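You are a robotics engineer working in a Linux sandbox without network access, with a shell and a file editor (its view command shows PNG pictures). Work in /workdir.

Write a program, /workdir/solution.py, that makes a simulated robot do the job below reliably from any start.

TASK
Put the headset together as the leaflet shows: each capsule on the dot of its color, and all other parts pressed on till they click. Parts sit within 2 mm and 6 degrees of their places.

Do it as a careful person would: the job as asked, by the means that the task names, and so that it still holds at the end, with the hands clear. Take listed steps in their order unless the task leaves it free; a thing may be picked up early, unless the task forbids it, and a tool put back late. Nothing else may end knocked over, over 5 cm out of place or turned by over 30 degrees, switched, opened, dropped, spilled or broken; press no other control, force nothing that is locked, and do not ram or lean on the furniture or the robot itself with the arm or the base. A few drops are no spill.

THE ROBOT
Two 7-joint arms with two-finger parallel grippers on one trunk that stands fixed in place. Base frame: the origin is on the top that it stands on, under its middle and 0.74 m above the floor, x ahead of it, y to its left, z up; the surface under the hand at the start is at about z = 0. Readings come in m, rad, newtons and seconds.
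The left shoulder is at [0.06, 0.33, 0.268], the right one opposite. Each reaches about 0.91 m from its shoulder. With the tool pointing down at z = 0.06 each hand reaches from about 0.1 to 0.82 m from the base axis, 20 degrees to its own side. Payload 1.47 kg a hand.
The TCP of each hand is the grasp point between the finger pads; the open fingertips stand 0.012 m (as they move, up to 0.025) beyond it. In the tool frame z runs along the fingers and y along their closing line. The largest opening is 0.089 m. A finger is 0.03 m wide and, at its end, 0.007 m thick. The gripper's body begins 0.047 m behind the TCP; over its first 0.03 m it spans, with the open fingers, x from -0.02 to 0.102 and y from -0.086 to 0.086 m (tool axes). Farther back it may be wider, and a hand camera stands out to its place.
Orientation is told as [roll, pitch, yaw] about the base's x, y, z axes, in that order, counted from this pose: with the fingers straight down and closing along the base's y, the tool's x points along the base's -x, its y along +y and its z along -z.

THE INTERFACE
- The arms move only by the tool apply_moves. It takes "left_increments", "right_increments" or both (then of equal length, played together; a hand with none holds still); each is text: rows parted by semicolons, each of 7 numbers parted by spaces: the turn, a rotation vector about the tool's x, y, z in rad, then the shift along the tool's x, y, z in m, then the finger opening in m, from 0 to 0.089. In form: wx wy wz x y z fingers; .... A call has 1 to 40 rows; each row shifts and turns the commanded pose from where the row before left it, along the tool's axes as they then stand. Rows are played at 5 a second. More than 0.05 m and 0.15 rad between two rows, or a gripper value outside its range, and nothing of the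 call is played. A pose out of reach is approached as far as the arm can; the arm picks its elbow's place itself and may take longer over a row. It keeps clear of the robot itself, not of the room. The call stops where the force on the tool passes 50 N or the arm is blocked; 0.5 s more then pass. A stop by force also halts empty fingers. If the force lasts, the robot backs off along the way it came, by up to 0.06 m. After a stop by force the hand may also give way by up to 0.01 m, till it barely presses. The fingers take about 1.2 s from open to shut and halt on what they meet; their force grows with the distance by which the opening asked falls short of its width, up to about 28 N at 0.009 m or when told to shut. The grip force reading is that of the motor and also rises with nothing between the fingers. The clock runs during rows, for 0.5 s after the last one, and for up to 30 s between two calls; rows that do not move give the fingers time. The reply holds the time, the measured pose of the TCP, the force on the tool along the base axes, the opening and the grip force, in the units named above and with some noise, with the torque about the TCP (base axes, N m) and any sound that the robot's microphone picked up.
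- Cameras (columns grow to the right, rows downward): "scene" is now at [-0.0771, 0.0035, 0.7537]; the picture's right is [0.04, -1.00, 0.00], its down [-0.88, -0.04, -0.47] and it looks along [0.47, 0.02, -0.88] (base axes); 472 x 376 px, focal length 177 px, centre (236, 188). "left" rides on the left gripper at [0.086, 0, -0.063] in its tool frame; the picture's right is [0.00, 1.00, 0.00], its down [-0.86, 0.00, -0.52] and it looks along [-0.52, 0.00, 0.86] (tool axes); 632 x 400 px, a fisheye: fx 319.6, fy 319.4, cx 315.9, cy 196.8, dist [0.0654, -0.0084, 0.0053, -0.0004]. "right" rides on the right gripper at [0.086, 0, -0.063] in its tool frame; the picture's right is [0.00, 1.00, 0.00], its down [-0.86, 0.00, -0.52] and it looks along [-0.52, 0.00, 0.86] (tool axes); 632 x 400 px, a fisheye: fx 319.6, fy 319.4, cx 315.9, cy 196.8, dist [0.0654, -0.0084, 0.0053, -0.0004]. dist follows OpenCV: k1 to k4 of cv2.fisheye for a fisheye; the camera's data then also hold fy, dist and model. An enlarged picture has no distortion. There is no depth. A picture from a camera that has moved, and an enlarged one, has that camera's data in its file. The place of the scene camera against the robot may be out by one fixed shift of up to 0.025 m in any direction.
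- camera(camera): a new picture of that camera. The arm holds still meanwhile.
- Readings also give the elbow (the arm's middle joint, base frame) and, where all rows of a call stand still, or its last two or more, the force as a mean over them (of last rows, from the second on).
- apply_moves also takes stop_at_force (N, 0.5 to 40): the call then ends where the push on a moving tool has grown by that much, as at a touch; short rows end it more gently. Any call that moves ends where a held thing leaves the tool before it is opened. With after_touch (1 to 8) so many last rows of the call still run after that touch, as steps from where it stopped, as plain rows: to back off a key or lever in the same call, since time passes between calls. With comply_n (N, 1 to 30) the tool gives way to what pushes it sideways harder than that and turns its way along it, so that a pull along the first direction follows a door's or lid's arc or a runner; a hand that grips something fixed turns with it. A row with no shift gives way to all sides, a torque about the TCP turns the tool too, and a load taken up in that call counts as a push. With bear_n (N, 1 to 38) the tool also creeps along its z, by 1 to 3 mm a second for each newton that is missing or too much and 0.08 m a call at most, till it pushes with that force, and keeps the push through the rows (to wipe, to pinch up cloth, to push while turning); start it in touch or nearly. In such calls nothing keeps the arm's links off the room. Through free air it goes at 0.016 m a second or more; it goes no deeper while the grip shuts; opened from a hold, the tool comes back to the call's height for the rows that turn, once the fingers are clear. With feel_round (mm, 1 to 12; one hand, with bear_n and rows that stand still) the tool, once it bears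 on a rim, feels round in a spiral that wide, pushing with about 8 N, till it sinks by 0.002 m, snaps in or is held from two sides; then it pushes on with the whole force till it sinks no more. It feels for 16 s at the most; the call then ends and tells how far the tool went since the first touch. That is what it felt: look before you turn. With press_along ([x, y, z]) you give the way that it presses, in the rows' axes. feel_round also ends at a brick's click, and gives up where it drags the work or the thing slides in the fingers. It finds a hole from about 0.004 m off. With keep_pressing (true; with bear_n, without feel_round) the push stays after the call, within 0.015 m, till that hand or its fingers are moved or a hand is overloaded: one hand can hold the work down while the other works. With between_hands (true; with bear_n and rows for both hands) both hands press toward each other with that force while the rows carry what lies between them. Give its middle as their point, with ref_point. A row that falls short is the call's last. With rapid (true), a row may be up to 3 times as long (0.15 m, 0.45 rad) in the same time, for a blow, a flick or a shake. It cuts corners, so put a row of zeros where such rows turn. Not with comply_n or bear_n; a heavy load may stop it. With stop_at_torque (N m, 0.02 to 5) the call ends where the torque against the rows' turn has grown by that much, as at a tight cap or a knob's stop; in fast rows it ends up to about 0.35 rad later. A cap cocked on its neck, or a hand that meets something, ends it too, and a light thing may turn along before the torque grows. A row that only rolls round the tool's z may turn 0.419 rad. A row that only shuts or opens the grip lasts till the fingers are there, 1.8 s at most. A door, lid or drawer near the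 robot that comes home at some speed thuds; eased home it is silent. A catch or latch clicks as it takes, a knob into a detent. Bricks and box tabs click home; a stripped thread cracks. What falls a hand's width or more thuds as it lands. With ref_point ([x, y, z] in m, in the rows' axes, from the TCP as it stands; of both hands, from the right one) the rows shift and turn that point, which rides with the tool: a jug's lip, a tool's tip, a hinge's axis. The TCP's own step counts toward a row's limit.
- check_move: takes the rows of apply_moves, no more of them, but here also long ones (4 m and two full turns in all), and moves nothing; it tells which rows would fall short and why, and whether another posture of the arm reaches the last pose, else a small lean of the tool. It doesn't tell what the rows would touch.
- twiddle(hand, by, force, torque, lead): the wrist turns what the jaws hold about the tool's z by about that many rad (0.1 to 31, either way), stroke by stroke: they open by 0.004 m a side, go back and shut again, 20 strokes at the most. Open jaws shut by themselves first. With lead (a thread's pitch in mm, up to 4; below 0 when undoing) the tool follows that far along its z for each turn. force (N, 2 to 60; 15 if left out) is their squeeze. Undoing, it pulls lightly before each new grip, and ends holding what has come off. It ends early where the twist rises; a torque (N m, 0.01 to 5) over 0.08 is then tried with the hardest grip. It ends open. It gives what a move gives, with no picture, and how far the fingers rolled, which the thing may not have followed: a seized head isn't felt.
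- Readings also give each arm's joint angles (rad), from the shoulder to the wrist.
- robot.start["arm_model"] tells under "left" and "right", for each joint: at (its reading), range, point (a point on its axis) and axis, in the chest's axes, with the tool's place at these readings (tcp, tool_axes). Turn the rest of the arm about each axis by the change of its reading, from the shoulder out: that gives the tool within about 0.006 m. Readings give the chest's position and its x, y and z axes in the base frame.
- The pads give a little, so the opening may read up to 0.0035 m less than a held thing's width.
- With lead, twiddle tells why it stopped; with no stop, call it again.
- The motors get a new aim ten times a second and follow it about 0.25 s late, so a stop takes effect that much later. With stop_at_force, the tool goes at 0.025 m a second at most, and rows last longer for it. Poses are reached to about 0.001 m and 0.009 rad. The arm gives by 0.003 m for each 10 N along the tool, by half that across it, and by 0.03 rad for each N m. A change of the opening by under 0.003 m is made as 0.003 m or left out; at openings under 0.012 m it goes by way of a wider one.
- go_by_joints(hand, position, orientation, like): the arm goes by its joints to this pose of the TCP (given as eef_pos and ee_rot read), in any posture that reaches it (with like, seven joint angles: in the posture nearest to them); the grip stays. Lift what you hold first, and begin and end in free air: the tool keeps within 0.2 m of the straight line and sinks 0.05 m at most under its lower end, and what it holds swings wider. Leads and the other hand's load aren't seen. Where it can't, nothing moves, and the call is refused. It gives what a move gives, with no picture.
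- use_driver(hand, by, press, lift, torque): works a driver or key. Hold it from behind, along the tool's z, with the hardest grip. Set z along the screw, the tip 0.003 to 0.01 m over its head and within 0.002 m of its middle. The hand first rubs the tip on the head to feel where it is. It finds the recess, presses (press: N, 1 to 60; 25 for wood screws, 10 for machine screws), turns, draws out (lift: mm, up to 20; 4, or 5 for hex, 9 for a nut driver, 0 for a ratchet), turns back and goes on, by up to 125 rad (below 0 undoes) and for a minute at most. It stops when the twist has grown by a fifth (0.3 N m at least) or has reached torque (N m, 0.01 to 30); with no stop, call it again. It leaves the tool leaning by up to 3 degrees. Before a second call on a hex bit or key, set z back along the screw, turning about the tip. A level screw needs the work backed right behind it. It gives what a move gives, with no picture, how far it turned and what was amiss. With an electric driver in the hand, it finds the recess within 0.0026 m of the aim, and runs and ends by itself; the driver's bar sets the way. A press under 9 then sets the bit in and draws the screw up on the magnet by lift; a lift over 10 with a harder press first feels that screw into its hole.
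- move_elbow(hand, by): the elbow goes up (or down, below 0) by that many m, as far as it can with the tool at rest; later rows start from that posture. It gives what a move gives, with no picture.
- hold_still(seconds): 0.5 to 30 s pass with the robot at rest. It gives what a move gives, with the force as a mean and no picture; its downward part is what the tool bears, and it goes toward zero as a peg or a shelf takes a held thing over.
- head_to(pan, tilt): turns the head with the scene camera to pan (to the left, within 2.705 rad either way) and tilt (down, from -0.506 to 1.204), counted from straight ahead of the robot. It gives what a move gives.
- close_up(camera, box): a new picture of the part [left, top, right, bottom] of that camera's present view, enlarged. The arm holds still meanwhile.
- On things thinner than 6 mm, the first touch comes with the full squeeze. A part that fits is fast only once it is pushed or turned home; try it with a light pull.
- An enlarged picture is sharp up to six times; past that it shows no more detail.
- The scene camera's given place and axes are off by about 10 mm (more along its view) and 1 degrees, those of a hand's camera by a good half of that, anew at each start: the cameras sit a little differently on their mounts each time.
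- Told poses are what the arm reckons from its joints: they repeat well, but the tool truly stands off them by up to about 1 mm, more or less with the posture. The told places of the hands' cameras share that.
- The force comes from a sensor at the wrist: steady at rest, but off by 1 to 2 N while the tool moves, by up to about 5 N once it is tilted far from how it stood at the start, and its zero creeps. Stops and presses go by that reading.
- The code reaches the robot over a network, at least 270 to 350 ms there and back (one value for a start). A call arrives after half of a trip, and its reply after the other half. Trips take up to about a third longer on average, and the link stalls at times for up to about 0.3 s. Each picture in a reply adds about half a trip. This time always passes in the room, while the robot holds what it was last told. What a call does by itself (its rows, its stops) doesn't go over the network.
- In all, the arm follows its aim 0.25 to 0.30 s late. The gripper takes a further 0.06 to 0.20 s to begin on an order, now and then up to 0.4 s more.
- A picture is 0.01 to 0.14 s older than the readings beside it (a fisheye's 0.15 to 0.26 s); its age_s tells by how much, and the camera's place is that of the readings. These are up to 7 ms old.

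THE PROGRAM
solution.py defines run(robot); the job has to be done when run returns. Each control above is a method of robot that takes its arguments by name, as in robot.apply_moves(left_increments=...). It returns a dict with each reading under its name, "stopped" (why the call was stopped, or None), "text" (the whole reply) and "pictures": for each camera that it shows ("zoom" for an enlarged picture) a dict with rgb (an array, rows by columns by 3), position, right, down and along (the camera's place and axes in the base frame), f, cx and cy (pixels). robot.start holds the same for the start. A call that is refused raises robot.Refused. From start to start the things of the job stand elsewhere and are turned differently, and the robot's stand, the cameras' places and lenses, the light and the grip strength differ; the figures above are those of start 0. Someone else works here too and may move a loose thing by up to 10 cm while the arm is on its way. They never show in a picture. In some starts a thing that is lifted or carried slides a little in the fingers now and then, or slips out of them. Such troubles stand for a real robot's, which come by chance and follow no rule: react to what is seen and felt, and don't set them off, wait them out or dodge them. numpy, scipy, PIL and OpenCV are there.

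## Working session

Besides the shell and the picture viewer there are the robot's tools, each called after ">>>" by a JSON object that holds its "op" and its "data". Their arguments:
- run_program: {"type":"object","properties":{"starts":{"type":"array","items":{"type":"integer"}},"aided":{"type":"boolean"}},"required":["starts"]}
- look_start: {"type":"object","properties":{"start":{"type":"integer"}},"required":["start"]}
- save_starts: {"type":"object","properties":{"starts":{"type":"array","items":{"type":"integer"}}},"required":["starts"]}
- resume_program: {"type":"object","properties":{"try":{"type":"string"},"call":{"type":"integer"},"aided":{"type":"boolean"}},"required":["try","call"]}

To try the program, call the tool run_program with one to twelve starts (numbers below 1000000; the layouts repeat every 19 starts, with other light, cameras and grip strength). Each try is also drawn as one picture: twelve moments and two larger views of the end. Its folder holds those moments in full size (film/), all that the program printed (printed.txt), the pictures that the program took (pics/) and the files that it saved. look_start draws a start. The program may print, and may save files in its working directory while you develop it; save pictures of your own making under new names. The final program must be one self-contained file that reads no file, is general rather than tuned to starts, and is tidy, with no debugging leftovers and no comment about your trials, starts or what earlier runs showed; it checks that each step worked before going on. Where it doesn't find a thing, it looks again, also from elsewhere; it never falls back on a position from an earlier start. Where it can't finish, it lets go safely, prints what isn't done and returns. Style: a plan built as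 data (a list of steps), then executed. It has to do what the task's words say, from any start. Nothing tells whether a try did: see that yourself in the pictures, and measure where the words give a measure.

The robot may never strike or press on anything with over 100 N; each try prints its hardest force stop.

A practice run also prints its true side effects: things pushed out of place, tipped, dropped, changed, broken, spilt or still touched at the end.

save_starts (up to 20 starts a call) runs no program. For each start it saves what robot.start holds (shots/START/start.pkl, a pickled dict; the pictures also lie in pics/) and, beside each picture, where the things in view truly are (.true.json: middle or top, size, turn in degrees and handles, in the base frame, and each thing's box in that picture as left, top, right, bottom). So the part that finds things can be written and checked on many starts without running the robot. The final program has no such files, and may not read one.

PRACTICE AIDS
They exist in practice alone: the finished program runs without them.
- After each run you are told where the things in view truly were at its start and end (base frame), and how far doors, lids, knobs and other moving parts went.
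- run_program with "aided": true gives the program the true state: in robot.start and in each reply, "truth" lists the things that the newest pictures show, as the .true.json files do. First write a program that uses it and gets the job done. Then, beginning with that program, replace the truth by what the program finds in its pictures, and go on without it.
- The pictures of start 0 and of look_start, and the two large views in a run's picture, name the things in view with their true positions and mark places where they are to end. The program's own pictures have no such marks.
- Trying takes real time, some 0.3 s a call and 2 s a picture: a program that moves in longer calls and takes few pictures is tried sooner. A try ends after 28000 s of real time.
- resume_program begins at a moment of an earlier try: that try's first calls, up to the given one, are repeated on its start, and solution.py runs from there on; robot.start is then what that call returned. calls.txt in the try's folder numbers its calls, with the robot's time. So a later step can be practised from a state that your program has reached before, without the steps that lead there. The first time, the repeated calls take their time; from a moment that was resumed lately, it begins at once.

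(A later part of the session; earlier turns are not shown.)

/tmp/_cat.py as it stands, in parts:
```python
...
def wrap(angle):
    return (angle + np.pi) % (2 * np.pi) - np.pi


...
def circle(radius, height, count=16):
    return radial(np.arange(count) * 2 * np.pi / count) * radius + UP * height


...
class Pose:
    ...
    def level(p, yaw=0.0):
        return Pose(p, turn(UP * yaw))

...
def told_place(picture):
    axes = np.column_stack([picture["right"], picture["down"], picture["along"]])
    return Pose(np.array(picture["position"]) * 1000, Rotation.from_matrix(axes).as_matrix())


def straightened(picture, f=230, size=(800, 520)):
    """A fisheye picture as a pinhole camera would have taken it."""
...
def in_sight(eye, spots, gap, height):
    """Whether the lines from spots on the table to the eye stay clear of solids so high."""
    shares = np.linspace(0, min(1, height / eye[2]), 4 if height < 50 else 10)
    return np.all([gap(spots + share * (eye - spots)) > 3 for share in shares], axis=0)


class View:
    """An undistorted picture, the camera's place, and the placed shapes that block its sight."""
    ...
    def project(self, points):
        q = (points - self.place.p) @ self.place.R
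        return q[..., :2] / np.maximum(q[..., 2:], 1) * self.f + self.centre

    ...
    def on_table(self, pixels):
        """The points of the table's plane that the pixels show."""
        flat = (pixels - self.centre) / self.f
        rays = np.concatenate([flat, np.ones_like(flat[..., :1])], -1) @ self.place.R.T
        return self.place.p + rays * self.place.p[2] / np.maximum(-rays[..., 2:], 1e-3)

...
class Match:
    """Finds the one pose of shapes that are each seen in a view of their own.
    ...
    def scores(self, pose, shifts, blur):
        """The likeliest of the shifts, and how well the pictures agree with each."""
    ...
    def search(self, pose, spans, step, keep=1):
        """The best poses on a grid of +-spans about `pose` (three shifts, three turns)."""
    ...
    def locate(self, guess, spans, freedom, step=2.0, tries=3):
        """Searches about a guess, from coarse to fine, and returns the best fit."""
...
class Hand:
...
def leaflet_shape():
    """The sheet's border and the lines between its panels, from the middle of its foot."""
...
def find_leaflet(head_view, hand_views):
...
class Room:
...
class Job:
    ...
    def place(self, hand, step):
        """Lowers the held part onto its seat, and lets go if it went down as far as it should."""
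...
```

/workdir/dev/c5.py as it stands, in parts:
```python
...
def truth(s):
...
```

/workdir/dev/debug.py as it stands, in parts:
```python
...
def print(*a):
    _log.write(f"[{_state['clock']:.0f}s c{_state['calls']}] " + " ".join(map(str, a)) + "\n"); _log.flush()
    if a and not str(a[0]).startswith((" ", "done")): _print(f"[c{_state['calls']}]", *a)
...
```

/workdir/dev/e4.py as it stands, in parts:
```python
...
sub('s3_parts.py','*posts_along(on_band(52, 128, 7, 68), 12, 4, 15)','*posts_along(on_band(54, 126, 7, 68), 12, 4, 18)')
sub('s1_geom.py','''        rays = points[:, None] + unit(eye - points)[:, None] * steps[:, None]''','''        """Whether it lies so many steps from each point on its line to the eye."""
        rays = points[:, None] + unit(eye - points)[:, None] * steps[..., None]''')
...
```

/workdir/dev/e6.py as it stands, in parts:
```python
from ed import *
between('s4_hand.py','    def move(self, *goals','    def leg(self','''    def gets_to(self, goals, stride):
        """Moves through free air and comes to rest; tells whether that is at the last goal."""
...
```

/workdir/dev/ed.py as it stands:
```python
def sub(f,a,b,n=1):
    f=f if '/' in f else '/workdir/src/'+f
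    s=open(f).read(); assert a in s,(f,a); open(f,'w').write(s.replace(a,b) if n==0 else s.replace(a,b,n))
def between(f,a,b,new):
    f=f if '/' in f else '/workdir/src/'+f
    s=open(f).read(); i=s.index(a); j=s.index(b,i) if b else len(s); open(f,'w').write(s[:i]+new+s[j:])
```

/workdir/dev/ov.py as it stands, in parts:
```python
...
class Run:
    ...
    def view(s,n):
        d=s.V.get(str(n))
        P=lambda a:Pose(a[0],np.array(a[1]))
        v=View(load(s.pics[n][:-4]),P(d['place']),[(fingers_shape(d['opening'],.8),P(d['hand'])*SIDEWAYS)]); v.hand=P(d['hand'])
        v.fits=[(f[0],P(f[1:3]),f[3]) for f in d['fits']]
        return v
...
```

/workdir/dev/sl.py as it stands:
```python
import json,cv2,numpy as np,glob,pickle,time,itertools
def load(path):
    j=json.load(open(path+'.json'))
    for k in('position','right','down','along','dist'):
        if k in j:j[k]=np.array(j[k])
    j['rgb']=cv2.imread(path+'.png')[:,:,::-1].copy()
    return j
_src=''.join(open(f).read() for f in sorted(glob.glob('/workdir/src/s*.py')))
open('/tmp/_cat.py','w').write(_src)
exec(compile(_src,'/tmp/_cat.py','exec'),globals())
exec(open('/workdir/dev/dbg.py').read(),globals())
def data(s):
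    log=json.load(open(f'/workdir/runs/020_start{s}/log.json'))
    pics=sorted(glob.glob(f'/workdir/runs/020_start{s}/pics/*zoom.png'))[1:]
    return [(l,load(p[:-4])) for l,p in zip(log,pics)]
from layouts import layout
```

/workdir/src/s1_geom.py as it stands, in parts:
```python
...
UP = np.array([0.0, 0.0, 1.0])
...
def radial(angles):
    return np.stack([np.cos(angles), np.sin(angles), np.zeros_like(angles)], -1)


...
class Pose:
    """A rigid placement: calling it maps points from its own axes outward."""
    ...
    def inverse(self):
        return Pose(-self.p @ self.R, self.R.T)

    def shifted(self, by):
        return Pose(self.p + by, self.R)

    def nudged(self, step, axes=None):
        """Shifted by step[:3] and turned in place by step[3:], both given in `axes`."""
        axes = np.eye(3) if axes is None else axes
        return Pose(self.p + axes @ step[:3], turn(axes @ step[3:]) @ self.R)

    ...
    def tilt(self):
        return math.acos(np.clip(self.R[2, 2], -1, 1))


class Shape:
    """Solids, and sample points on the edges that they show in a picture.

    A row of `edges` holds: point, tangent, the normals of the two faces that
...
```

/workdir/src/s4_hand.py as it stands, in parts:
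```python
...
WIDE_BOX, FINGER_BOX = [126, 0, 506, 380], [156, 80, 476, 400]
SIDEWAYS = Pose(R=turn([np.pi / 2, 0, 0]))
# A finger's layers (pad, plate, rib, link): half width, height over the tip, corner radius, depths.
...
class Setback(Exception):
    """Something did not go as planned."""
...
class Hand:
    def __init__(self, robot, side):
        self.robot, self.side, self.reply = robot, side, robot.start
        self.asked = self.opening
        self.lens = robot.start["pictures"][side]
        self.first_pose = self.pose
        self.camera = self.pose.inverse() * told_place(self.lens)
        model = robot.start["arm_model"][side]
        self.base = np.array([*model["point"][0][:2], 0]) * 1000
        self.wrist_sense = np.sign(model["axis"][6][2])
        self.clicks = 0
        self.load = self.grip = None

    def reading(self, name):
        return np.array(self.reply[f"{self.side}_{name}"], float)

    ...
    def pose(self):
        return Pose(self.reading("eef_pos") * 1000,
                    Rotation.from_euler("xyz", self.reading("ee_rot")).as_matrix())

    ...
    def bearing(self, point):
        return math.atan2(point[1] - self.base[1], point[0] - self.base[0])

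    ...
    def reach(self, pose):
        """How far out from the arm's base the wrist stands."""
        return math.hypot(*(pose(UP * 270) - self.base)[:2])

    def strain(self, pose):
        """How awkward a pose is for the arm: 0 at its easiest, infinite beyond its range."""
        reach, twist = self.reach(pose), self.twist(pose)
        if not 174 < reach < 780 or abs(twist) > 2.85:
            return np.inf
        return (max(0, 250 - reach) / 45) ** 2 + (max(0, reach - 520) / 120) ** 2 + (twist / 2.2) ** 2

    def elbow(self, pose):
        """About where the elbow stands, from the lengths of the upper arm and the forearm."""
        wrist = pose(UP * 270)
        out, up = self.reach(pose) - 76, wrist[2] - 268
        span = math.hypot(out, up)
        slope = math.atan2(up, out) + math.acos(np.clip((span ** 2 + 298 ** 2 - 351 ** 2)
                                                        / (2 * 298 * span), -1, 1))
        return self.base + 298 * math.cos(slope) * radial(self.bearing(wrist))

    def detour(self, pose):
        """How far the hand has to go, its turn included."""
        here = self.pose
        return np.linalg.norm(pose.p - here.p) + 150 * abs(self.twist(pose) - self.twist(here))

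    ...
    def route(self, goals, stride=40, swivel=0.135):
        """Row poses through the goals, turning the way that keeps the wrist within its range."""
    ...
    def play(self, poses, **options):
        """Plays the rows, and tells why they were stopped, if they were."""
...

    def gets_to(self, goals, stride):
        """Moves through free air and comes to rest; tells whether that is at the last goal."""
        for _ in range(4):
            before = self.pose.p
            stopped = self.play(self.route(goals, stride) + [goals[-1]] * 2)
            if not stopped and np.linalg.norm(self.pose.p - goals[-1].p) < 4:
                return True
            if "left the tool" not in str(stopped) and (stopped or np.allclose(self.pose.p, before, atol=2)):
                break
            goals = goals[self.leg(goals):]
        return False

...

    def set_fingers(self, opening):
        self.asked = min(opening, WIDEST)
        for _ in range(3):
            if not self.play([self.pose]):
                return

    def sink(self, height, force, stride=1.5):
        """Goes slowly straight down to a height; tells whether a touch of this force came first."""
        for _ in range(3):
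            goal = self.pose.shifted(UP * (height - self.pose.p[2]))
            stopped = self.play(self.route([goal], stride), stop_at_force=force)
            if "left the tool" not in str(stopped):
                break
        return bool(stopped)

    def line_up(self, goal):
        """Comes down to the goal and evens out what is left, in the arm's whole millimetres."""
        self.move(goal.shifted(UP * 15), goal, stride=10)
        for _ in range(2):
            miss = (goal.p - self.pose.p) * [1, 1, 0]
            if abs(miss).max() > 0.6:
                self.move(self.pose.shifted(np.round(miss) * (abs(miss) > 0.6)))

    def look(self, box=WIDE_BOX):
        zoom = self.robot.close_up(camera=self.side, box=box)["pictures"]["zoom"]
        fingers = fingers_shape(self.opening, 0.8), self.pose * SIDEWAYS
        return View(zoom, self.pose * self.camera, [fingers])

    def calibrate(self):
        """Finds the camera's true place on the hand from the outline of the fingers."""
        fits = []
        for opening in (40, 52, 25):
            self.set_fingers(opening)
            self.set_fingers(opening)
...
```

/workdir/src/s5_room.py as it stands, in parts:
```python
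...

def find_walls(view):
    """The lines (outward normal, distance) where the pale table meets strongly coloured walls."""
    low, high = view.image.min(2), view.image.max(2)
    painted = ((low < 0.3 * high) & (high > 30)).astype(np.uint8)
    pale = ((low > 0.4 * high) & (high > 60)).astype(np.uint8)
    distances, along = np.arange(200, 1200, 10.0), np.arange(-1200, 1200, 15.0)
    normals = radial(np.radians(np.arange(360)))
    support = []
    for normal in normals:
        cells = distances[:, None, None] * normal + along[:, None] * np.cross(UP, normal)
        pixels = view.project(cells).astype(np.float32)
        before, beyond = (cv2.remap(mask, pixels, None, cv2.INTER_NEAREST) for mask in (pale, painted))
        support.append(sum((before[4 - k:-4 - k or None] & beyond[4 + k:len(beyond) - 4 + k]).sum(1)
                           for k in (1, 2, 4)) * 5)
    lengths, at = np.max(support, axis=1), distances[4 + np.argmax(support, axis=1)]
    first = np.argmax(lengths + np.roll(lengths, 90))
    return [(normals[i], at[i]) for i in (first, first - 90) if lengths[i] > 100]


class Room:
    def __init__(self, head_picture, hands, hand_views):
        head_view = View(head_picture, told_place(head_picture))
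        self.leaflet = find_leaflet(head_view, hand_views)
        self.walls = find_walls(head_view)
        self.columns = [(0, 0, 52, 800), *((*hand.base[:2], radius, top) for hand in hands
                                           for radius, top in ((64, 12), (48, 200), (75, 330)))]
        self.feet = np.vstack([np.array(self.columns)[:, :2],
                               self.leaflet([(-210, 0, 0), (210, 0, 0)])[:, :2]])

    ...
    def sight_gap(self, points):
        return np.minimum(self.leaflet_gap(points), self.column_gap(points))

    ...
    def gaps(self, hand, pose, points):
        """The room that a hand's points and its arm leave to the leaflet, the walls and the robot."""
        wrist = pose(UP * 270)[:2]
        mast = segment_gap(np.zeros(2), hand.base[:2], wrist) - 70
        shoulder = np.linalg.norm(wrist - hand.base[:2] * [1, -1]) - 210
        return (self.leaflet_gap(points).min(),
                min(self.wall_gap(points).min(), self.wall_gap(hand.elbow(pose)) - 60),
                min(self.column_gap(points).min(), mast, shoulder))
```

View /tmp/a.png

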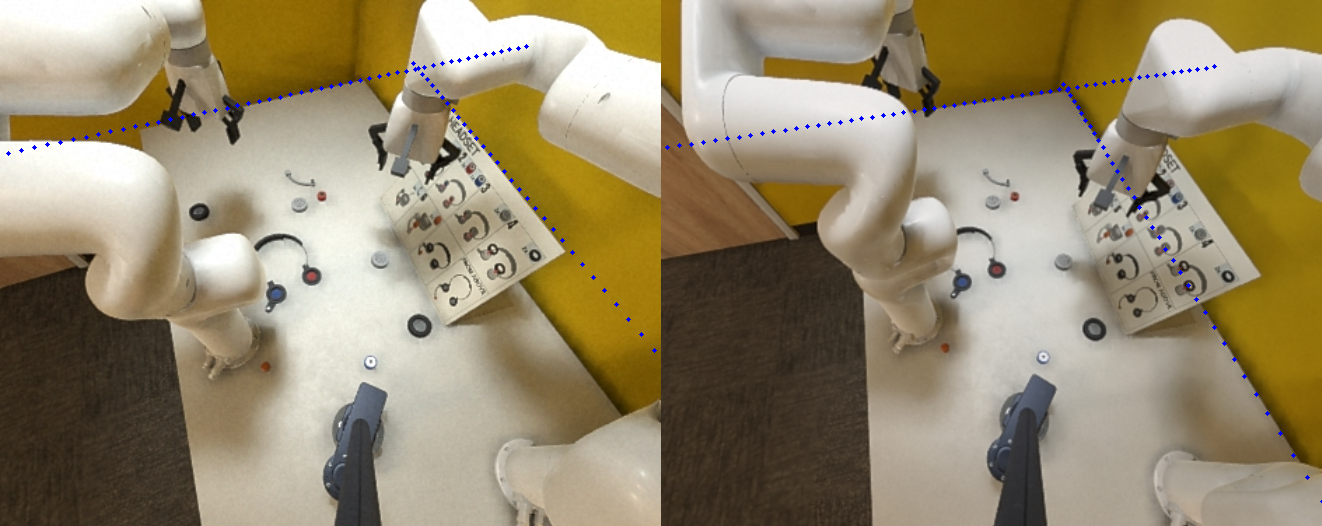

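```bash
cd /workdir/runs; grep -n -B12 -A40 "left the fingers" 030_start81/log.txt | cut -c1-170 | head -75; cat 030_start81/printed.txt | cut -c1-150
```

```text
169-[320s c159]     kept foam q0.87 [ 245.7 -404.6   -0. ] y-0.00
170-[320s c159]     found cushion q0.77 [ 401.8 -366.1   -0. ] y0.00
171-[320s c159]   missing: []
172-[320s c159]  pick cushion [ 401.8 -366.1   -0. ] y0.00
173-[327s c161]   approach right cost 0.2 [ 401.8 -366.1   26.6] y2.36 twist -0.7
174-[328s c163]    picture 32 right [ 401.1 -366.    72.1] y2.35 open 71.6
175-[328s c163]     fit cushion r12/250 q0.79/174 [ 400.8 -368.1   -0. ] y2.36 moved 2.2
176-[333s c165]    sink 5 N -> False at -0.3 [ 400.4 -367.5   26.3] clicks 2 F[-0.1 -0.1 -0.4]
177-[336s c168]    picture 33 right [ 400.6 -367.5   26.3] y2.36 open 54.8
178-[336s c168]     fit cushion r4/250 q0.52/164 [ 400.2 -367.1   -0. ] y2.36 moved 1.1
179-[339s c169]  place cushion onto the red dot
180-[343s c171]     ! 12 (right hand): the held thing left the tool | heard None
181:[343s c171] setback at cushion onto the red dot: the cushion has left the fingers
182-[347s c174]    picture 34 right [358.3 -78.9 299.5] y3.04 t0.20 open 88.4
183-[347s c174]     kept frame q0.68 [358.2 -28.4  -0. ] y-2.87
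184-[347s c174]   missing: ['cushion']
185-[352s c177]    picture 35 right [ 449.7 -330.8  302. ] y2.34 t0.21 open 88.4
186-[352s c177]     kept foam q0.88 [ 245.2 -406.6   -0. ] y-0.00
187-[352s c177]   missing: ['cushion']
188-[358s c180]    picture 36 left [358.4  79.1 300.3] y2.44 t0.20 open 88.7
189-[358s c180]     kept frame q0.65 [358.3 -30.6  -0. ] y-2.87
190-[358s c180]     kept boom q0.72 [165.8 141.1  -0. ] y2.36
191-[358s c180]   missing: ['cushion']
192-[366s c183]    cannot follow left [ 148.6 -172.3  300. ] y0.15 t0.54 3 left hand would fall short: row 6, 7 (row 6: the arm would meet the other arm; short by 0.008 m
193-[366s c184]    cannot follow left [ 148.6 -172.3  300. ] y0.15 t0.54 5 left hand would fall short: row 7, 8 (row 7: the arm would meet the other arm; short by 0.007 m
194-[366s c185]    cannot follow left [ 148.6 -172.3  300. ] y0.15 t0.54 5 left hand would fall short: row 7, 8 (row 7: the arm would meet the other arm; short by 0.009 m
195-[372s c188]    picture 37 left [ 149.1 -171.7  301.3] y0.95 t0.55 open 88.7
196-[372s c188]     kept foam q0.57 [ 242.1 -408.3   -0. ] y-0.00
197-[372s c188]   missing: ['cushion']
198-[382s c193]    picture 38 right [ 196.3 -564.1  299.6] y2.09 t0.20 open 88.4
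199-[382s c193]     kept foam q0.76 [ 245.2 -407.4   -0. ] y0.00
200-[382s c193]   missing: ['cushion']
201-[388s c196]    picture 39 right [ 425.8 -463.7  299.9] y2.79 t0.54 open 88.4
202-[388s c196]     kept foam q0.90 [ 245.2 -406.1   -0. ] y0.00
203-[388s c196]   missing: ['cushion']
204-[394s c199]    picture 40 left [194.7  95.7 300.5] y0.49 t0.54 open 88.7
205-[394s c199]     kept boom q0.50 [161.2 142.   -0. ] y2.35
206-[394s c199]   missing: ['cushion']
207-[399s c202]    picture 41 left [427.3 197.1 300.2] y1.19 t0.20 open 88.7
208-[399s c202]     kept boom q0.73 [162.4 142.3  -0. ] y2.36
209-[399s c202]   missing: ['cushion']
210-[405s c205]    picture 42 right [ 450.1 -329.9  300.5] y-2.34 t0.54 open 88.4
211-[405s c205]     kept frame q0.59 [357.7 -27.6  -0. ] y-2.87
212-[405s c205]     kept foam q0.82 [ 244.5 -404.7   -0. ] y0.00
213-[405s c205]   missing: ['cushion']
214-[416s c208]    picture 43 right [-146.7 -504.5  300. ] y0.70 t0.20 open 88.4
215-[416s c208]   missing: ['cushion']
216-[436s c214]    picture 44 right [147.4 171.9 298.6] y-0.15 t0.54 open 88.4
217-[436s c214]     kept boom q0.52 [160.5 142.4  -0. ] y2.35
218-[436s c214]   missing: ['cushion']
219-[441s c217]    picture 45 right [195.1 -96.  299.7] y-0.49 t0.54 open 88.4
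220-[441s c217]     kept frame q0.62 [355.3 -28.7  -0. ] y-2.88
221-[441s c217]     kept boom q0.67 [161.4 143.4  -0. ] y2.36
[c156] setback at cushion onto the red dot: the cushion is not where it was
[c171] setback at cushion onto the red dot: the cushion has left the fingers
[c226] setback at cushion onto the red dot: not found: cushion
[c278] setback at cushion onto the red dot: not found: cushion
[c332] setback at cushion onto the red dot: not found: cushion, foam
[c386] setback at cushion onto the red dot: not found: cushion, foam
[c386] not done: cushion onto the red dot; boom onto the peg; foam onto the pin; withdraw
[c388] end: 792 s, 95 pictures, real 1164 s, cpu 177
```

```bash
cd /workdir/runs; for s in 20 61 121 161 201 241; do echo == $s; grep -B5 "setback" 030_start$s/log.txt | cut -c1-190 | grep -v "^--" | head -34; done
```

```text
== 20
[276s c130]  press grille onto the red dot
[278s c132]   approach left cost 0.1 [381.9 185.   55.3] y2.03 twist -0.7
[280s c134]    picture 22 left [369.  212.2 100.6] y2.03 open 20.0
[280s c134]     fit frame r12/250 q0.57/609 [333.2 188.   -0. ] y-0.06 moved 1.2
[280s c134]     fit grille r4/32 q0.41/189 [385.  181.8  10. ] y-0.06 moved 3.6
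[280s c134] setback at grille onto the red dot: the grille does not show clearly on the red dot
[484s c235] done: boom onto the peg
[484s c235] shift foam from [ 40.9 228.8  -0. ] y0.00
[484s c235]  pick foam [ 40.9 228.8  -0. ] y0.00
[484s c235]    no path left [-90.3 588.5 330.4] y-1.04 -> [ 37.  224.8  75.1] y0.79 t0.52
[496s c238]     ! 2 (right hand): the force on the tool passed its limit at 60 N (the readings are from after the stop) | heard None
[496s c238] setback at foam onto the pin: the right hand fell short (stopped in row 2 (right hand): the force on the tool passed its limit at 60 N (the readings are from after the stop); the
== 61
[393s c196]  press cushion onto the red dot
[396s c198]   approach right cost 0.0 [235.8 -85.2  64.3] y-1.95 twist 0.2
[397s c200]    picture 36 right [ 224.9 -113.2  109.5] y-1.95 open 35.3
[397s c200]     fit frame r12/250 q0.47/102 [256.5 -39.8   0. ] y-1.93 moved 3.3
[397s c200]     fit cushion r4/32 q0.78/170 [236.2 -84.5  20. ] y-1.93 moved 3.4
[397s c200] setback at cushion onto the red dot: the cushion does not show clearly on the red dot
== 121
[380s c187]    picture 35 left [258.3 368.6  72.4] y-2.21 open 30.1
[380s c187]     fit boom r12/250 q0.63/235 [268.5 383.5   0. ] y-0.64 moved 1.6
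[384s c189]    sink 5 N -> False at 27.3 [258.  369.5  54.7] clicks 2 F[ 0.2  0.2 -0.4]
[387s c192]    picture 36 left [258.  369.5  54.7] y-2.21 open 0.0
[387s c192]     fit boom r4/250 q0.61/335 [268.2 383.1   0. ] y-0.64 moved 0.6
[389s c193] setback at boom onto the peg: the grip on the boom is not right
[395s c198]    picture 37 left [257.9 369.9  72.2] y-2.21 open 30.1
[395s c198]     fit boom r12/250 q0.56/231 [268.1 383.5   0. ] y-0.64 moved 0.3
[399s c200]    sink 5 N -> False at 23.4 [258.4 369.8  50.8] clicks 2 F[ 0.3  0.2 -0.5]
[402s c203]    picture 38 left [258.4 369.9  50.9] y-2.21 open 0.0
[402s c203]     fit boom r4/250 q0.58/321 [268.3 383.    0. ] y-0.64 moved 0.5
[404s c204] setback at boom onto the peg: the grip on the boom is not right
[423s c214]     fit boom r4/250 q0.63/263 [268.3 382.8   0. ] y-0.64 moved 0.8
[426s c215]  place boom onto the peg
[440s c219]   approach left cost 2.8 [425.7 119.2  30. ] y-1.35 twist 2.3
[440s c220]    picture 41 left [431.3  89.1  74.5] y-1.36 open 16.0
[440s c220]     load q0.15/270 shift [0.1 0.1 0. ] tilt 0.02
[440s c220] setback at boom onto the peg: the boom has slid in the fingers
== 161
[133s c58]    cannot follow right [ 130.5 -158.6   35.1] y-2.62 5 right hand would fall short: row 7 (row 7: the arm would meet the robot's body; short by 0.015 m and 0.0 rad; another postur
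[133s c59]    cannot follow right [ 130.5 -158.6   35.1] y-2.62 5 right hand would fall short: row 5 (row 5: the arm would meet the robot's body; short by 0.015 m and 0.0 rad; another postur
[133s c60]    cannot follow right [ 130.5 -158.6   35.1] y-1.83 4 right hand would fall short: row 5 (row 5: the arm would meet the robot's body; short by 0.015 m and 0.0 rad; another postur
[133s c61]    cannot follow right [ 130.5 -158.6   35.1] y-1.83 5 right hand would fall short: row 5 (row 5: the arm would meet the robot's body; short by 0.015 m and 0.0 rad; another postur
[133s c62]    cannot follow right [ 130.5 -158.6   35.1] y-1.83 5 right hand would fall short: row 6 (row 6: the arm would meet the robot's body; short by 0.015 m and 0.0 rad; another postur
[133s c62] setback at red capsule onto the red dot: no hand gets there
== 201
[428s c220]     fit foam r4/250 q0.57/68 [461.6 -37.1  -0. ] y1.57 moved 0.7
[430s c221]  place foam onto the pin
[434s c223]   approach left cost 0.3 [412.8 -28.3  42.1] y1.77 twist -0.6
[434s c224]    picture 39 left [406.7   2.1  86.8] y1.77 open 20.0
[434s c224]     load q0.15/72 shift [ 0.6 -1.   0. ] tilt 0.00
[434s c224] setback at foam onto the pin: the foam has slid in the fingers
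[442s c227]    sink 4 N -> False at 0.2 [446.7   1.7  28.5] clicks 2 F[-0.1  0.2  0.7]
[446s c229]  pick foam [446.9   1.5   0. ] y1.77
[449s c231]   approach left cost 0.3 [446.9   1.5  29.3] y1.51 twist -0.9
[451s c233]    picture 40 left [446.6   1.2  74.4] y1.52 open 34.8
[451s c233]     fit foam r12/250 q0.17/98 [434.3 -12.4   0. ] y1.51 moved 18.8
[451s c233] setback at foam onto the pin: the foam is not where it was
== 241
[102s c45]    picture 8 right [210.8  23.3  80.3] y-2.35 open 42.3
[102s c45]     fit red capsule r12/250 q0.79/307 [208.  21.  -0.] y-2.36 moved 3.3
[107s c47]    sink 5 N -> False at 0.5 [208.1  20.8  35.6] clicks 0 F[ 0.   0.4 -0.4]
[109s c50]    picture 9 right [208.   20.7  35.5] y-2.35 open 16.4
[109s c50]     fit red capsule r4/250 q0.09/136 [207.3  21.   -0. ] y-2.36 moved 0.7
[111s c51] setback at red capsule onto the red dot: the grip on the red capsule is not right
[114s c52]  pick red capsule [208.  21.  -0.] y-2.36
[118s c54]   approach right cost 0.4 [208.   21.   35.1] y-1.05 twist 0.9
[119s c56]    picture 10 right [207.5  20.7  80.3] y-1.05 open 42.3
[119s c56]     fit red capsule r12/250 q0.09/307 [214.4   9.2  -0. ] y-1.05 moved 13.5
[119s c56] setback at red capsule onto the red dot: the red capsule is not where it was
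```

```bash
cd /workdir; grep -A32 "fit foam r4/250 q0.57/68" runs/030_start201/log.txt | cut -c1-150 | tail -24; cat dev/ov.py; python3 dev/ov.py 030_start201 4 0.5 38r 39r 40r 41r; cp /tmp/a.png /tmp/b.png;  python3 dev/ov.py 030_start121 4 0.5 40r 41r 42r 43r; python3 -c "
from PIL import Image; import numpy as np
Image.fromarray(np.vstack([np.array(Image.open(f)) for f in ('/tmp/b.png','/tmp/a.png')])).save('/tmp/a.png')"
```

```text
[446s c229]  pick foam [446.9   1.5   0. ] y1.77
[449s c231]   approach left cost 0.3 [446.9   1.5  29.3] y1.51 twist -0.9
[451s c233]    picture 40 left [446.6   1.2  74.4] y1.52 open 34.8
[451s c233]     fit foam r12/250 q0.17/98 [434.3 -12.4   0. ] y1.51 moved 18.8
[451s c233] setback at foam onto the pin: the foam is not where it was
[462s c238]    picture 41 right [358.1 -79.2 299.8] y-2.45 t0.54 open 88.7
[462s c238]     kept frame q0.71 [426.2  76.6  -0. ] y0.21
[462s c238]     found foam q0.91 [461.6 -34.8  -0. ] y0.00
[462s c238]   missing: []
[462s c238]  pick foam [461.6 -34.8  -0. ] y0.00
[469s c240]   approach right cost 0.8 [461.6 -34.8  29.3] y-3.14 twist -0.6
[471s c242]    picture 42 right [461.9 -34.7  74.5] y-3.14 open 34.5
[471s c242]     fit foam r12/250 q0.81/98 [461.9 -35.4  -0. ] y-3.14 moved 0.6
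[476s c244]    sink 5 N -> False at -0.8 [462.  -35.4  28.5] clicks 3 F[0.7 0.3 0. ]
[478s c247]    picture 43 right [462.1 -35.5  28.7] y-3.14 open 19.7
[478s c247]     fit foam r4/250 q0.55/68 [462.3 -35.5  -0. ] y-3.14 moved 0.4
[481s c248]  place foam onto the pin
[484s c250]   approach right cost 0.2 [415.2 -28.6  41.5] y-2.93 twist -0.5
[484s c251]    picture 44 right [386.4 -35.2  86.5] y-2.94 open 19.7
[484s c251]     load q0.66/66 shift [ 0.7  0.  -0. ] tilt 0.00
[484s c251]     fit frame r12/250 q0.63/460 [426.7  74.5  -0. ] y0.19 moved 2.1
[484s c251]     fit frame r1/16.5 q0.68/208 [426.7  74.5  -0. ] y0.19 moved 0.1
[488s c252]    lined up [-0.6  0.5 -0.4]
[492s c253]    sink 4 N -> False at 0.2 [414.7 -30.1  42.5] clicks 3 F[0.5 0.2 0.1]
"""ov.py RUN cols scale n n n: overlays of the last fits in these pictures -> /tmp/a.png"""
import sys; sys.path.insert(0,'/workdir/dev')
from sl import *
KINDS={k.name:k for k in (BLUE_CAPSULE,RED_CAPSULE,GRILLE,CUSHION,FOAM,BOOM,FRAME)}
class Run:
    def __init__(s,name):
        s.dir=glob.glob(f'/workdir/runs/{name}')[0]; s.V=json.load(open(s.dir+'/views.json'))
        s.pics=sorted(glob.glob(s.dir+'/pics/*zoom.png'),key=lambda f:int(f.split('/')[-1].split('_')[0]))
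    def view(s,n):
        d=s.V.get(str(n))
        P=lambda a:Pose(a[0],np.array(a[1]))
        v=View(load(s.pics[n][:-4]),P(d['place']),[(fingers_shape(d['opening'],.8),P(d['hand'])*SIDEWAYS)]); v.hand=P(d['hand'])
        v.fits=[(f[0],P(f[1:3]),f[3]) for f in d['fits']]
        return v
    def held(s,n):
        for k in range(n,0,-1):
            for f in s.V.get(str(k),{'fits':[]})['fits']:
                if k<n and f[0] in KINDS and f[0]!='frame' and abs(f[1][2])<.5: return f[0]
def draw(v,items,tag='',dots=True):
    im=np.clip(255*(v.image/255.)**0.6,0,255).astype('u1')
    for shape,pose in items if dots else []:
        pts,tan=v.outline(shape,pose)
        if not len(pts): continue
        px,nr=v.trace(pts,tan,pose); off,cl=v.nearest_edges(px,nr,3)
        for p,o,c in zip(px,off,cl):
            cv2.circle(im,tuple((np.clip(p,-1e4,1e4)*16).round().astype(int).tolist()),18,(0,255,0) if abs(o)<1 and c>.4 else (255,255,0) if c>.4 else (255,0,255),-1,cv2.LINE_AA,4)
    im=cv2.resize(im[::-1,::-1],(632,632)); cv2.putText(im,tag,(5,30),0,.9,(0,200,255),2); return im
def sheet(ims,cols,scale=1,out='/tmp/a.png'):
    ims=ims+[ims[0]*0]*(-len(ims)%cols)
    cv2.imwrite(out,cv2.resize(np.vstack([np.hstack(ims[i:i+cols]) for i in range(0,len(ims),cols)])[:,:,::-1],None,fx=scale,fy=scale,interpolation=cv2.INTER_AREA))
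if __name__=='__main__':
    r=Run(sys.argv[1]); ims=[]
    for a in sys.argv[4:]:
        n=int(a.rstrip('r'))
        if a.endswith('r') or str(n) not in r.V:
            im=cv2.resize((255*(cv2.imread(r.pics[n])[::-1,::-1,::-1]/255.)**.6).astype('u1'),(632,632)); cv2.putText(im,str(n),(5,30),0,.9,(0,200,255),2); ims.append(im); continue
        v=r.view(n); last={(r.held(n) if k=='load' else k):(p*Pose(KINDS[r.held(n)].mounting.pivot).inverse() if k=='load' else p) for k,p,q in v.fits}
        ims.append(draw(v,[(KINDS[k].shape,p) for k,p in last.items()],str(n)))
    sheet(ims,int(sys.argv[2]),float(sys.argv[3]))
```

View /tmp/a.png

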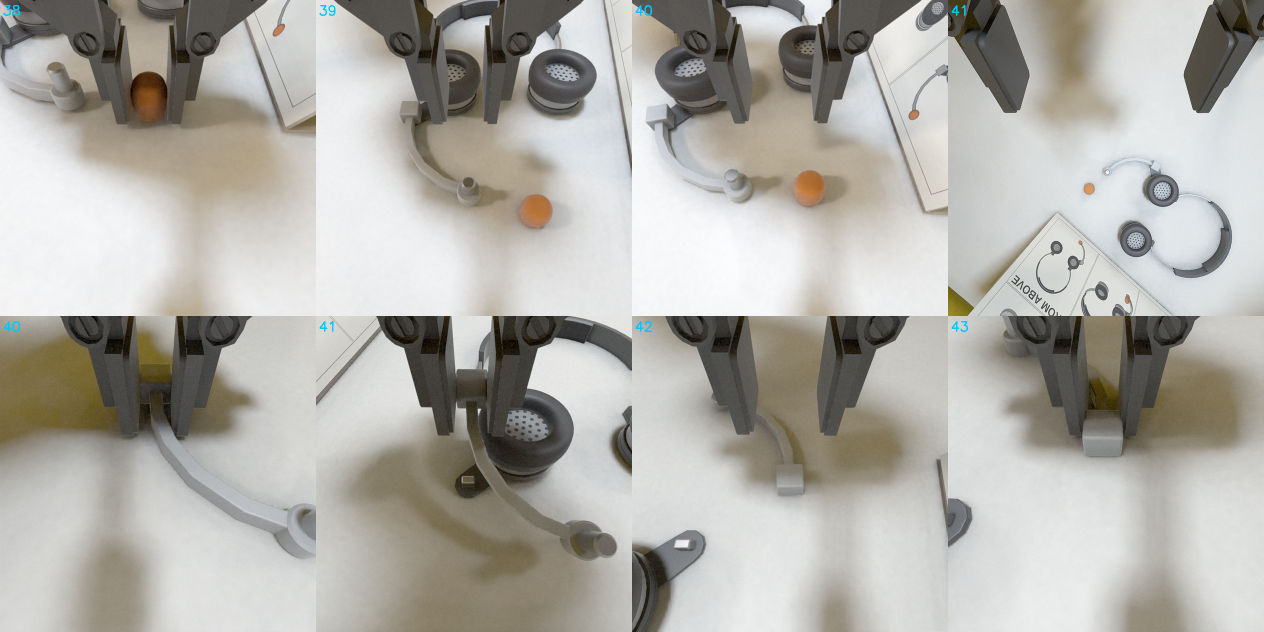

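```bash
cd /workdir; cp -r src /tmp/src_030; cat dev/ed.py
cd dev; cat > /tmp/e1.py <<'E'
from ed import *
H='s4_hand.py'
sub(H,'''SIDEWAYS = Pose''','''WRIST = UP * 270
SIDEWAYS = Pose''')
sub(H,'''        self.clicks = 0
        self.load = self.grip = None
''','''        self.clicks, self.shunned = 0, []
        self.load = self.grip = None
''')
sub(H,"pose(UP * 270) - self.base","pose(WRIST) - self.base")
sub(H,"wrist = pose(UP * 270)","wrist = pose(WRIST)")
between(H,'''        return (max(0, 250 - reach) / 45) ** 2''','''    def elbow(''','''        folded = (max(0, 250 - reach) / 45) ** 2 + 8 * (reach < 212)
        return folded + (max(0, reach - 520) / 120) ** 2 + (twist / 2.2) ** 2 + self.misgivings(pose)

    def misgivings(self, pose):
        """Grows with each setback at a pose like this one."""
        return sum(math.exp(-np.sum(((failed(WRIST) - pose(WRIST)) / [60, 60, 200]) ** 2))
                   * (1.5 + 2 * math.exp(-np.sum((failed.R - pose.R) ** 2))) for failed in self.shunned)

    def setback(self, pose, why):
        self.shunned.append(pose)
        return Setback(why)

''')
between(H,'''    def gets_to(''','''    def set_fingers(''','''    def gets_to(self, goal, stride, rest=2):
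        """Moves straight through free air, and backs off from a touch; tells whether it arrived."""
        for _ in range(4):
            start = self.pose
            stopped = self.play(self.route([goal], stride) + [goal] * rest)
            if np.linalg.norm(self.reading("ft_force")) > 12:
                self.play(self.route([start], 10)[:4])
                return False
            miss = goal.inverse() * self.pose
            if not stopped and np.linalg.norm(miss.p) < 4 and miss.angle < 0.05:
                return True
            if "left the tool" not in str(stopped) and (stopped or np.allclose(self.pose.p, start.p, atol=2)):
                break
        return False

    def move(self, *goals, stride=40):
        for goal in goals:
            last = goal is goals[-1]
            if (last or self.detour(goal) > 4) and not self.gets_to(goal, stride, rest=2 * last):
                raise self.setback(goals[-1], f"the {self.side} hand did not get through")

    def rise(self, by):
        """Goes straight up or, where the arm is folded too far for that, up and outward."""
        height, outward = self.pose.p[2] + by, radial(self.bearing(self.pose.p))
        if not any(self.gets_to(self.pose.shifted((height - self.pose.p[2]) * (UP + slant * outward)), 12)
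                   for slant in (0, 0.5, 1, -0.5)):
            raise Setback(f"the {self.side} hand cannot rise")

''')
between(H,'''    def sink(''','''    def look(''','''    def sink(self, height, force, stride=1.5):
        """Goes slowly straight down to a height; tells whether a touch of this force came first."""
        for _ in range(3):
            goal = self.pose.at_height(height)
            stopped = self.play(self.route([goal], stride), stop_at_force=force)
            if "left the tool" not in str(stopped):
                break
        if not stopped and self.pose.p[2] > height + 4:
            raise self.setback(goal, f"the {self.side} hand does not reach down there")
        return bool(stopped)

    def descend(self, goal):
        """Goes over the goal, and feels its way down to it."""
        self.move(goal.at_height(self.pose.p[2]))
        if self.sink(goal.p[2], 5, stride=4):
            raise self.setback(goal, f"the {self.side} hand has met something")

    def line_up(self, goal):
        """Comes down to the goal and evens out what is left, in the arm's whole millimetres."""
        self.descend(goal.shifted(UP * 4))
        self.move(goal)
        for _ in range(2):
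            miss = (goal.p - self.pose.p) * [1, 1, 0]
            if abs(miss).max() > 0.6:
                self.move(self.pose.shifted(np.round(miss) * (abs(miss) > 0.6)))

''')
G='s1_geom.py'
sub(G,'''    def nudged(self''','''    def at_height(self, z):
        return Pose([*self.p[:2], z], self.R)

    def nudged(self''')
sub(G,'''        return math.acos(np.clip(self.R[2, 2], -1, 1))
''','''        return math.acos(np.clip(self.R[2, 2], -1, 1))

    @property
    def angle(self):
        return Rotation.from_matrix(self.R).magnitude()
''')
R='s5_room.py'
sub(R,"wrist = pose(UP * 270)[:2]","wrist = pose(WRIST)[:2]")
sub(R,'''def find_walls(view):''','''def find_walls(view, sight_gap):''')
sub(R,'''    pale = ((low > 0.4 * high) & (high > 60)).astype(np.uint8)
''','''    spots = view.on_table(np.dstack(np.meshgrid(*map(np.arange, view.size))))
    bare = in_sight(view.place.p, spots, lambda points: sight_gap(points) - 25, 300)
    pale = ((low > 0.4 * high) & (high > 60) & bare).astype(np.uint8)
''')
sub(R,"find_walls(head_view)","find_walls(head_view, self.leaflet_gap)")
E
python3 /tmp/e1.py 2>&1 || PYTHONPATH=. python3 /tmp/e1.py; cat c5.py | head -30; ls ../shots
```

```text
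def sub(f,a,b,n=1):
    f=f if '/' in f else '/workdir/src/'+f
    s=open(f).read(); assert a in s,(f,a); open(f,'w').write(s.replace(a,b) if n==0 else s.replace(a,b,n))
def between(f,a,b,new):
    f=f if '/' in f else '/workdir/src/'+f
    s=open(f).read(); i=s.index(a); j=s.index(b,i) if b else len(s); open(f,'w').write(s[:i]+new+s[j:])
Traceback (most recent call last):
  File "/tmp/e1.py", line 1, in <module>
    from ed import *
ModuleNotFoundError: No module named 'ed'
from sl import *
exec(open('c3.py').read().split('for s in (0,115')[0])
def cams(s):
    D=data(s); out={}
    for side in('left','right'):
        l,p=[(l,p) for l,p in D if l[0]=='finger' and l[1]==side][1]
        f=Match((View(p,CAM),finger_outline(l[2])),axes=CAM.R).locate(SIDEWAYS,[18,18,26,0,0,0],[10,10,15,.012,.012,.012],step=2.5)
        out[side]=(f.pose*SIDEWAYS.inverse()).inverse()*CAM
    return out
def tiles(s,tags=('far','near')):
    C=cams(s)
    return [View(p,told_place(p)*CAM.inverse()*C[l[1]]) for l,p in data(s) if l[0] in tags]
def truth(s):
    out=[]
    for t in layout(s%19):
        P=Pose.level([t['centre'][0]*1000,t['centre'][1]*1000,0],np.radians(t['yaw']))
        if 'frame' in t['name']: P=P*Pose([8.7,-63.8,0])
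        if 'boom' in t['name']: P=P*Pose([-26.3,37.1,0])
        if 'leaflet' in t['name']: P=P*Pose([0,-96.5,0])
        out.append((t['name'],P))
    return out
if __name__=='__main__':
  ims=[]
  for s,ks in((117,(2,3)),(0,(2,6)),(115,(6,7))):
    V=tiles(s); F=[p for n,p in truth(s) if 'frame' in n][0]
    for k in ks:
        v=V[k]; f=Match((v,FRAME_SHAPE),lever=60).locate(F,[6,6,0,0,0,.03],[3,3,0,0,0,.03]); print(s,k,f.quality,f.count,f.pose.p-F.p)
        u,w=np.meshgrid(np.arange(-105,105,0.35),np.arange(175,-40,-0.35))
        im=cv2.remap(v.image,v.project(f.pose(np.dstack([u,w,0*u+(18 if k!=3 else 0)]))).astype('f4'),None,cv2.INTER_CUBIC)
        im=(255*(np.clip(im,0,255)/255)**.6).astype('u1')
0
1
10
11
12
13
14
15
16
17
18
19
2
20
3
31
38
4
5
6
7
8
9
```

>>> {"op": "save_starts", "data": {"starts": [1008,1027,1046,1065,1084,1019,1038,1057,1076,1095,1009,1010,1011,1012,1013,1014,1015,1016,1017,1018]}}

```text
shots/1008: start.pkl, pics/000_scene.true.json, pics/000_right.true.json, pics/000_left.true.json
shots/1027: start.pkl, pics/000_scene.true.json, pics/000_right.true.json, pics/000_left.true.json
shots/1046: start.pkl, pics/000_scene.true.json, pics/000_right.true.json, pics/000_left.true.json
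shots/1065: start.pkl, pics/000_scene.true.json, pics/000_right.true.json, pics/000_left.true.json
shots/1084: start.pkl, pics/000_scene.true.json, pics/000_right.true.json, pics/000_left.true.json
shots/1019: start.pkl, pics/000_scene.true.json, pics/000_right.true.json, pics/000_left.true.json
shots/1038: start.pkl, pics/000_scene.true.json, pics/000_right.true.json, pics/000_left.true.json
shots/1057: start.pkl, pics/000_scene.true.json, pics/000_right.true.json, pics/000_left.true.json
shots/1076: start.pkl, pics/000_scene.true.json, pics/000_right.true.json, pics/000_left.true.json
shots/1095: start.pkl, pics/000_scene.true.json, pics/000_right.true.json, pics/000_left.true.json
shots/1009: start.pkl, pics/000_scene.true.json, pics/000_right.true.json, pics/000_left.true.json
shots/1010: start.pkl, pics/000_scene.true.json, pics/000_right.true.json, pics/000_left.true.json
shots/1011: start.pkl, pics/000_scene.true.json, pics/000_right.true.json, pics/000_left.true.json
shots/1012: start.pkl, pics/000_scene.true.json, pics/000_right.true.json, pics/000_left.true.json
shots/1013: start.pkl, pics/000_scene.true.json, pics/000_right.true.json, pics/000_left.true.json
shots/1014: start.pkl, pics/000_scene.true.json, pics/000_right.true.json, pics/000_left.true.json
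shots/1015: start.pkl, pics/000_scene.true.json, pics/000_right.true.json, pics/000_left.true.json
shots/1016: start.pkl, pics/000_scene.true.json, pics/000_right.true.json, pics/000_left.true.json
shots/1017: start.pkl, pics/000_scene.true.json, pics/000_right.true.json, pics/000_left.true.json
shots/1018: start.pkl, pics/000_scene.true.json, pics/000_right.true.json, pics/000_left.true.json
```

```bash
cd /workdir/dev; cat > r3.py <<'E'
from c5 import *
import sys,os
for n in sorted(map(int,os.listdir('/workdir/shots')),key=lambda n:(n%19,n))[int(sys.argv[1])::2]:
    s=pickle.load(open(f'/workdir/shots/{n}/start.pkl','rb'))
    class R: start=s
    hands=[Hand(R,x) for x in('left','right')]
    room=Room(s['pictures']['scene'],hands,[View(straightened(h.lens),h.first_pose*h.camera) for h in hands])
    T=[t for t in json.load(open(f'/workdir/shots/{n}/pics/000_scene.true.json')) if 'leaf' in str(t)] if 0 else None
    L=[p for k,p in truth(n) if 'leaf' in k][0]
    print(f"{n%19:2d} {n:4d} leaflet err {np.linalg.norm(room.leaflet.p-L.p):3.0f} {math.degrees(wrap(room.leaflet.yaw-L.yaw)):4.1f} walls",[(round(math.degrees(math.atan2(a[1],a[0]))),int(d),int(d-a@L.p)) for a,d in room.walls],flush=True)
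E
(OMP_NUM_THREADS=1 python3 r3.py 0 > /tmp/r0.txt & OMP_NUM_THREADS=1 python3 r3.py 1 > /tmp/r1.txt; wait); sort -n /tmp/r0.txt /tmp/r1.txt
```

```text
 0    0 leaflet err   8 -1.0 walls [(91, 660, 647), (1, 780, 254)]
 0   19 leaflet err   4 -0.3 walls [(90, 720, 698), (0, 790, 264)]
 0   38 leaflet err   7  0.1 walls [(90, 710, 688), (0, 830, 304)]
 1    1 leaflet err   6 -0.2 walls [(45, 1130, 803), (-45, 510, 201)]
 1   20 leaflet err  15 -1.8 walls [(46, 1120, 799), (-44, 510, 196)]
 1 1008 leaflet err 106  0.0 walls [(45, 1090, 763), (-45, 540, 231)]
 1 1027 leaflet err   3 -0.1 walls [(45, 1100, 773), (-45, 550, 241)]
 1 1046 leaflet err  11 -1.1 walls [(44, 1150, 818), (-46, 520, 217)]
 1 1065 leaflet err   6 -1.2 walls [(45, 1140, 813), (-45, 520, 211)]
 1 1084 leaflet err   2  0.3 walls [(45, 1150, 823), (-45, 570, 261)]
 2    2 leaflet err  12 -0.4 walls [(89, 840, 766), (-1, 750, 257)]
 2 1009 leaflet err   4 -0.3 walls [(90, 770, 704), (0, 710, 216)]
 3    3 leaflet err   2 -0.5 walls [(90, 690, 638), (0, 780, 225)]
 3 1010 leaflet err   2  0.0 walls [(89, 720, 658), (-1, 820, 266)]
 4    4 leaflet err   1  1.5 walls [(90, 730, 716), (0, 720, 264)]
 4 1011 leaflet err   6  0.6 walls [(88, 770, 740), (-2, 740, 285)]
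 5    5 leaflet err   9 -0.4 walls [(91, 570, 596), (1, 790, 242)]
 5 1012 leaflet err   9 -1.4 walls [(91, 570, 596), (1, 830, 282)]
 6    6 leaflet err  10 -0.2 walls [(88, 810, 734), (-2, 810, 255)]
 6 1013 leaflet err   3  0.6 walls [(91, 790, 744), (1, 800, 242)]
 7    7 leaflet err   2  0.4 walls [(90, 710, 723), (0, 790, 222)]
 7 1014 leaflet err   8  0.2 walls [(90, 720, 733), (0, 780, 212)]
 8    8 leaflet err   3 -0.3 walls [(90, 750, 726), (0, 660, 215)]
 8 1015 leaflet err  14 -0.4 walls [(89, 740, 708), (-1, 720, 275)]
 9    9 leaflet err   3  0.1 walls [(89, 720, 828), (-1, 730, 288)]
 9 1016 leaflet err  10 -1.3 walls [(90, 690, 806), (0, 710, 270)]
10   10 leaflet err  14 -1.8 walls [(88, 740, 765), (-2, 700, 252)]
10 1017 leaflet err  12  2.1 walls [(89, 720, 753), (-1, 710, 262)]
11   11 leaflet err   4  1.1 walls [(91, 840, 693), (1, 800, 254)]
11 1018 leaflet err  10 -1.3 walls [(91, 880, 733), (1, 830, 284)]
12   12 leaflet err   7 -1.3 walls [(46, 1120, 838), (-44, 600, 286)]
12   31 leaflet err   7 -0.8 walls [(45, 1090, 803), (-45, 600, 291)]
12 1019 leaflet err   6 -0.3 walls [(46, 1090, 808), (-44, 590, 276)]
12 1038 leaflet err   2 -1.6 walls [(46, 1140, 858), (-44, 610, 296)]
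12 1057 leaflet err   6 -0.3 walls [(45, 1090, 803), (-45, 610, 301)]
12 1076 leaflet err  11 -0.1 walls [(45, 1150, 863), (-45, 580, 271)]
12 1095 leaflet err   1  1.2 walls [(45, 1080, 793), (-45, 580, 271)]
13   13 leaflet err   9  0.3 walls [(91, 620, 816), (1, 800, 259)]
14   14 leaflet err   4 -1.4 walls [(89, 790, 716), (-1, 790, 249)]
15   15 leaflet err   8  1.8 walls [(91, 810, 700), (1, 820, 264)]
16   16 leaflet err   6  1.2 walls [(91, 670, 647), (1, 840, 283)]
17   17 leaflet err  12  1.0 walls [(89, 740, 830), (-1, 790, 279)]
18   18 leaflet err   7  0.3 walls [(89, 640, 809), (-1, 840, 347)]
```

```bash
cd /workdir/dev; cat > r4.py <<'E'
from c5 import *
import sys,os
from PIL import Image
n=int(sys.argv[1])
s=pickle.load(open(f'/workdir/shots/{n}/start.pkl','rb'))
class R: start=s
hands=[Hand(R,x) for x in('left','right')]
hv=[View(straightened(h.lens),h.first_pose*h.camera) for h in hands]; head=View(s['pictures']['scene'],told_place(s['pictures']['scene']))
L=[p for k,p in truth(n) if 'leaf' in k][0]
shape = leaflet_shape()
rough = Match(*((view, shape) for view in (head, *hv)), lever=200)
fine = Match(*((view, shape) for view in hv), lever=200)
fits = [fine.locate(pose, [16, 16, 0, 0, 0, 0.08], [10, 10, 0, 0, 0, 0.05], step=5, tries=1)
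            for pose in [*rough.search(Pose.level([470, 0, 0], -np.pi / 2),[340, 560, 0, 0, 0, 1.4], 16, keep=12),L]]
for f in fits: print(np.round((L.inverse()*f.pose).p),round(wrap(f.pose.yaw-L.yaw),2),round(f.quality,2),f.count,round(f.quality * math.sqrt(f.count / 700),2),round(0.5 * rough.scores(f.pose, np.zeros((1, 3)), 8)[1][0],2))
P=find_leaflet(head,hv); ims=[]
for v in (head,*hv):
    im=np.clip(v.image,0,255).astype('u1').copy()
    for Q,c in((P,(255,0,0)),(L,(0,200,0))):
        for q in v.project(Q(shape.edges[:,:3])): cv2.circle(im,tuple(int(x) for x in np.clip(q,-1e4,1e4)),1,c,-1)
    ims.append(cv2.resize(im,(int(im.shape[1]*400/im.shape[0]),400)))
Image.fromarray(np.hstack(ims)).save('/tmp/a.png')
E
python3 r4.py 1008
```

```text
[-3. -4. -0.] 0.03 0.25 586 0.23 0.23
[-6. -8. -0.] -0.01 0.3 584 0.27 0.21
[-105.   -7.   -0.] 0.02 0.26 694 0.26 0.2
[-106.   -9.    0.] 0.0 0.31 691 0.31 0.19
[-93.   0.  -0.] 0.12 0.21 692 0.21 0.22
[-3. -5.  0.] 0.03 0.26 587 0.24 0.22
[ 7.  8. -0.] 0.1 0.22 583 0.2 0.23
[-106.   -9.   -0.] 0.0 0.31 691 0.31 0.19
[-5. -8. -0.] -0.03 0.31 583 0.28 0.21
[-89.   5.  -0.] 0.19 0.18 697 0.18 0.2
[-95. -24.  -0.] 0.0 0.24 684 0.24 0.15
[-79. -13.  -0.] -0.06 0.16 661 0.16 0.17
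[-5. -8. -0.] -0.01 0.3 584 0.27 0.21
```

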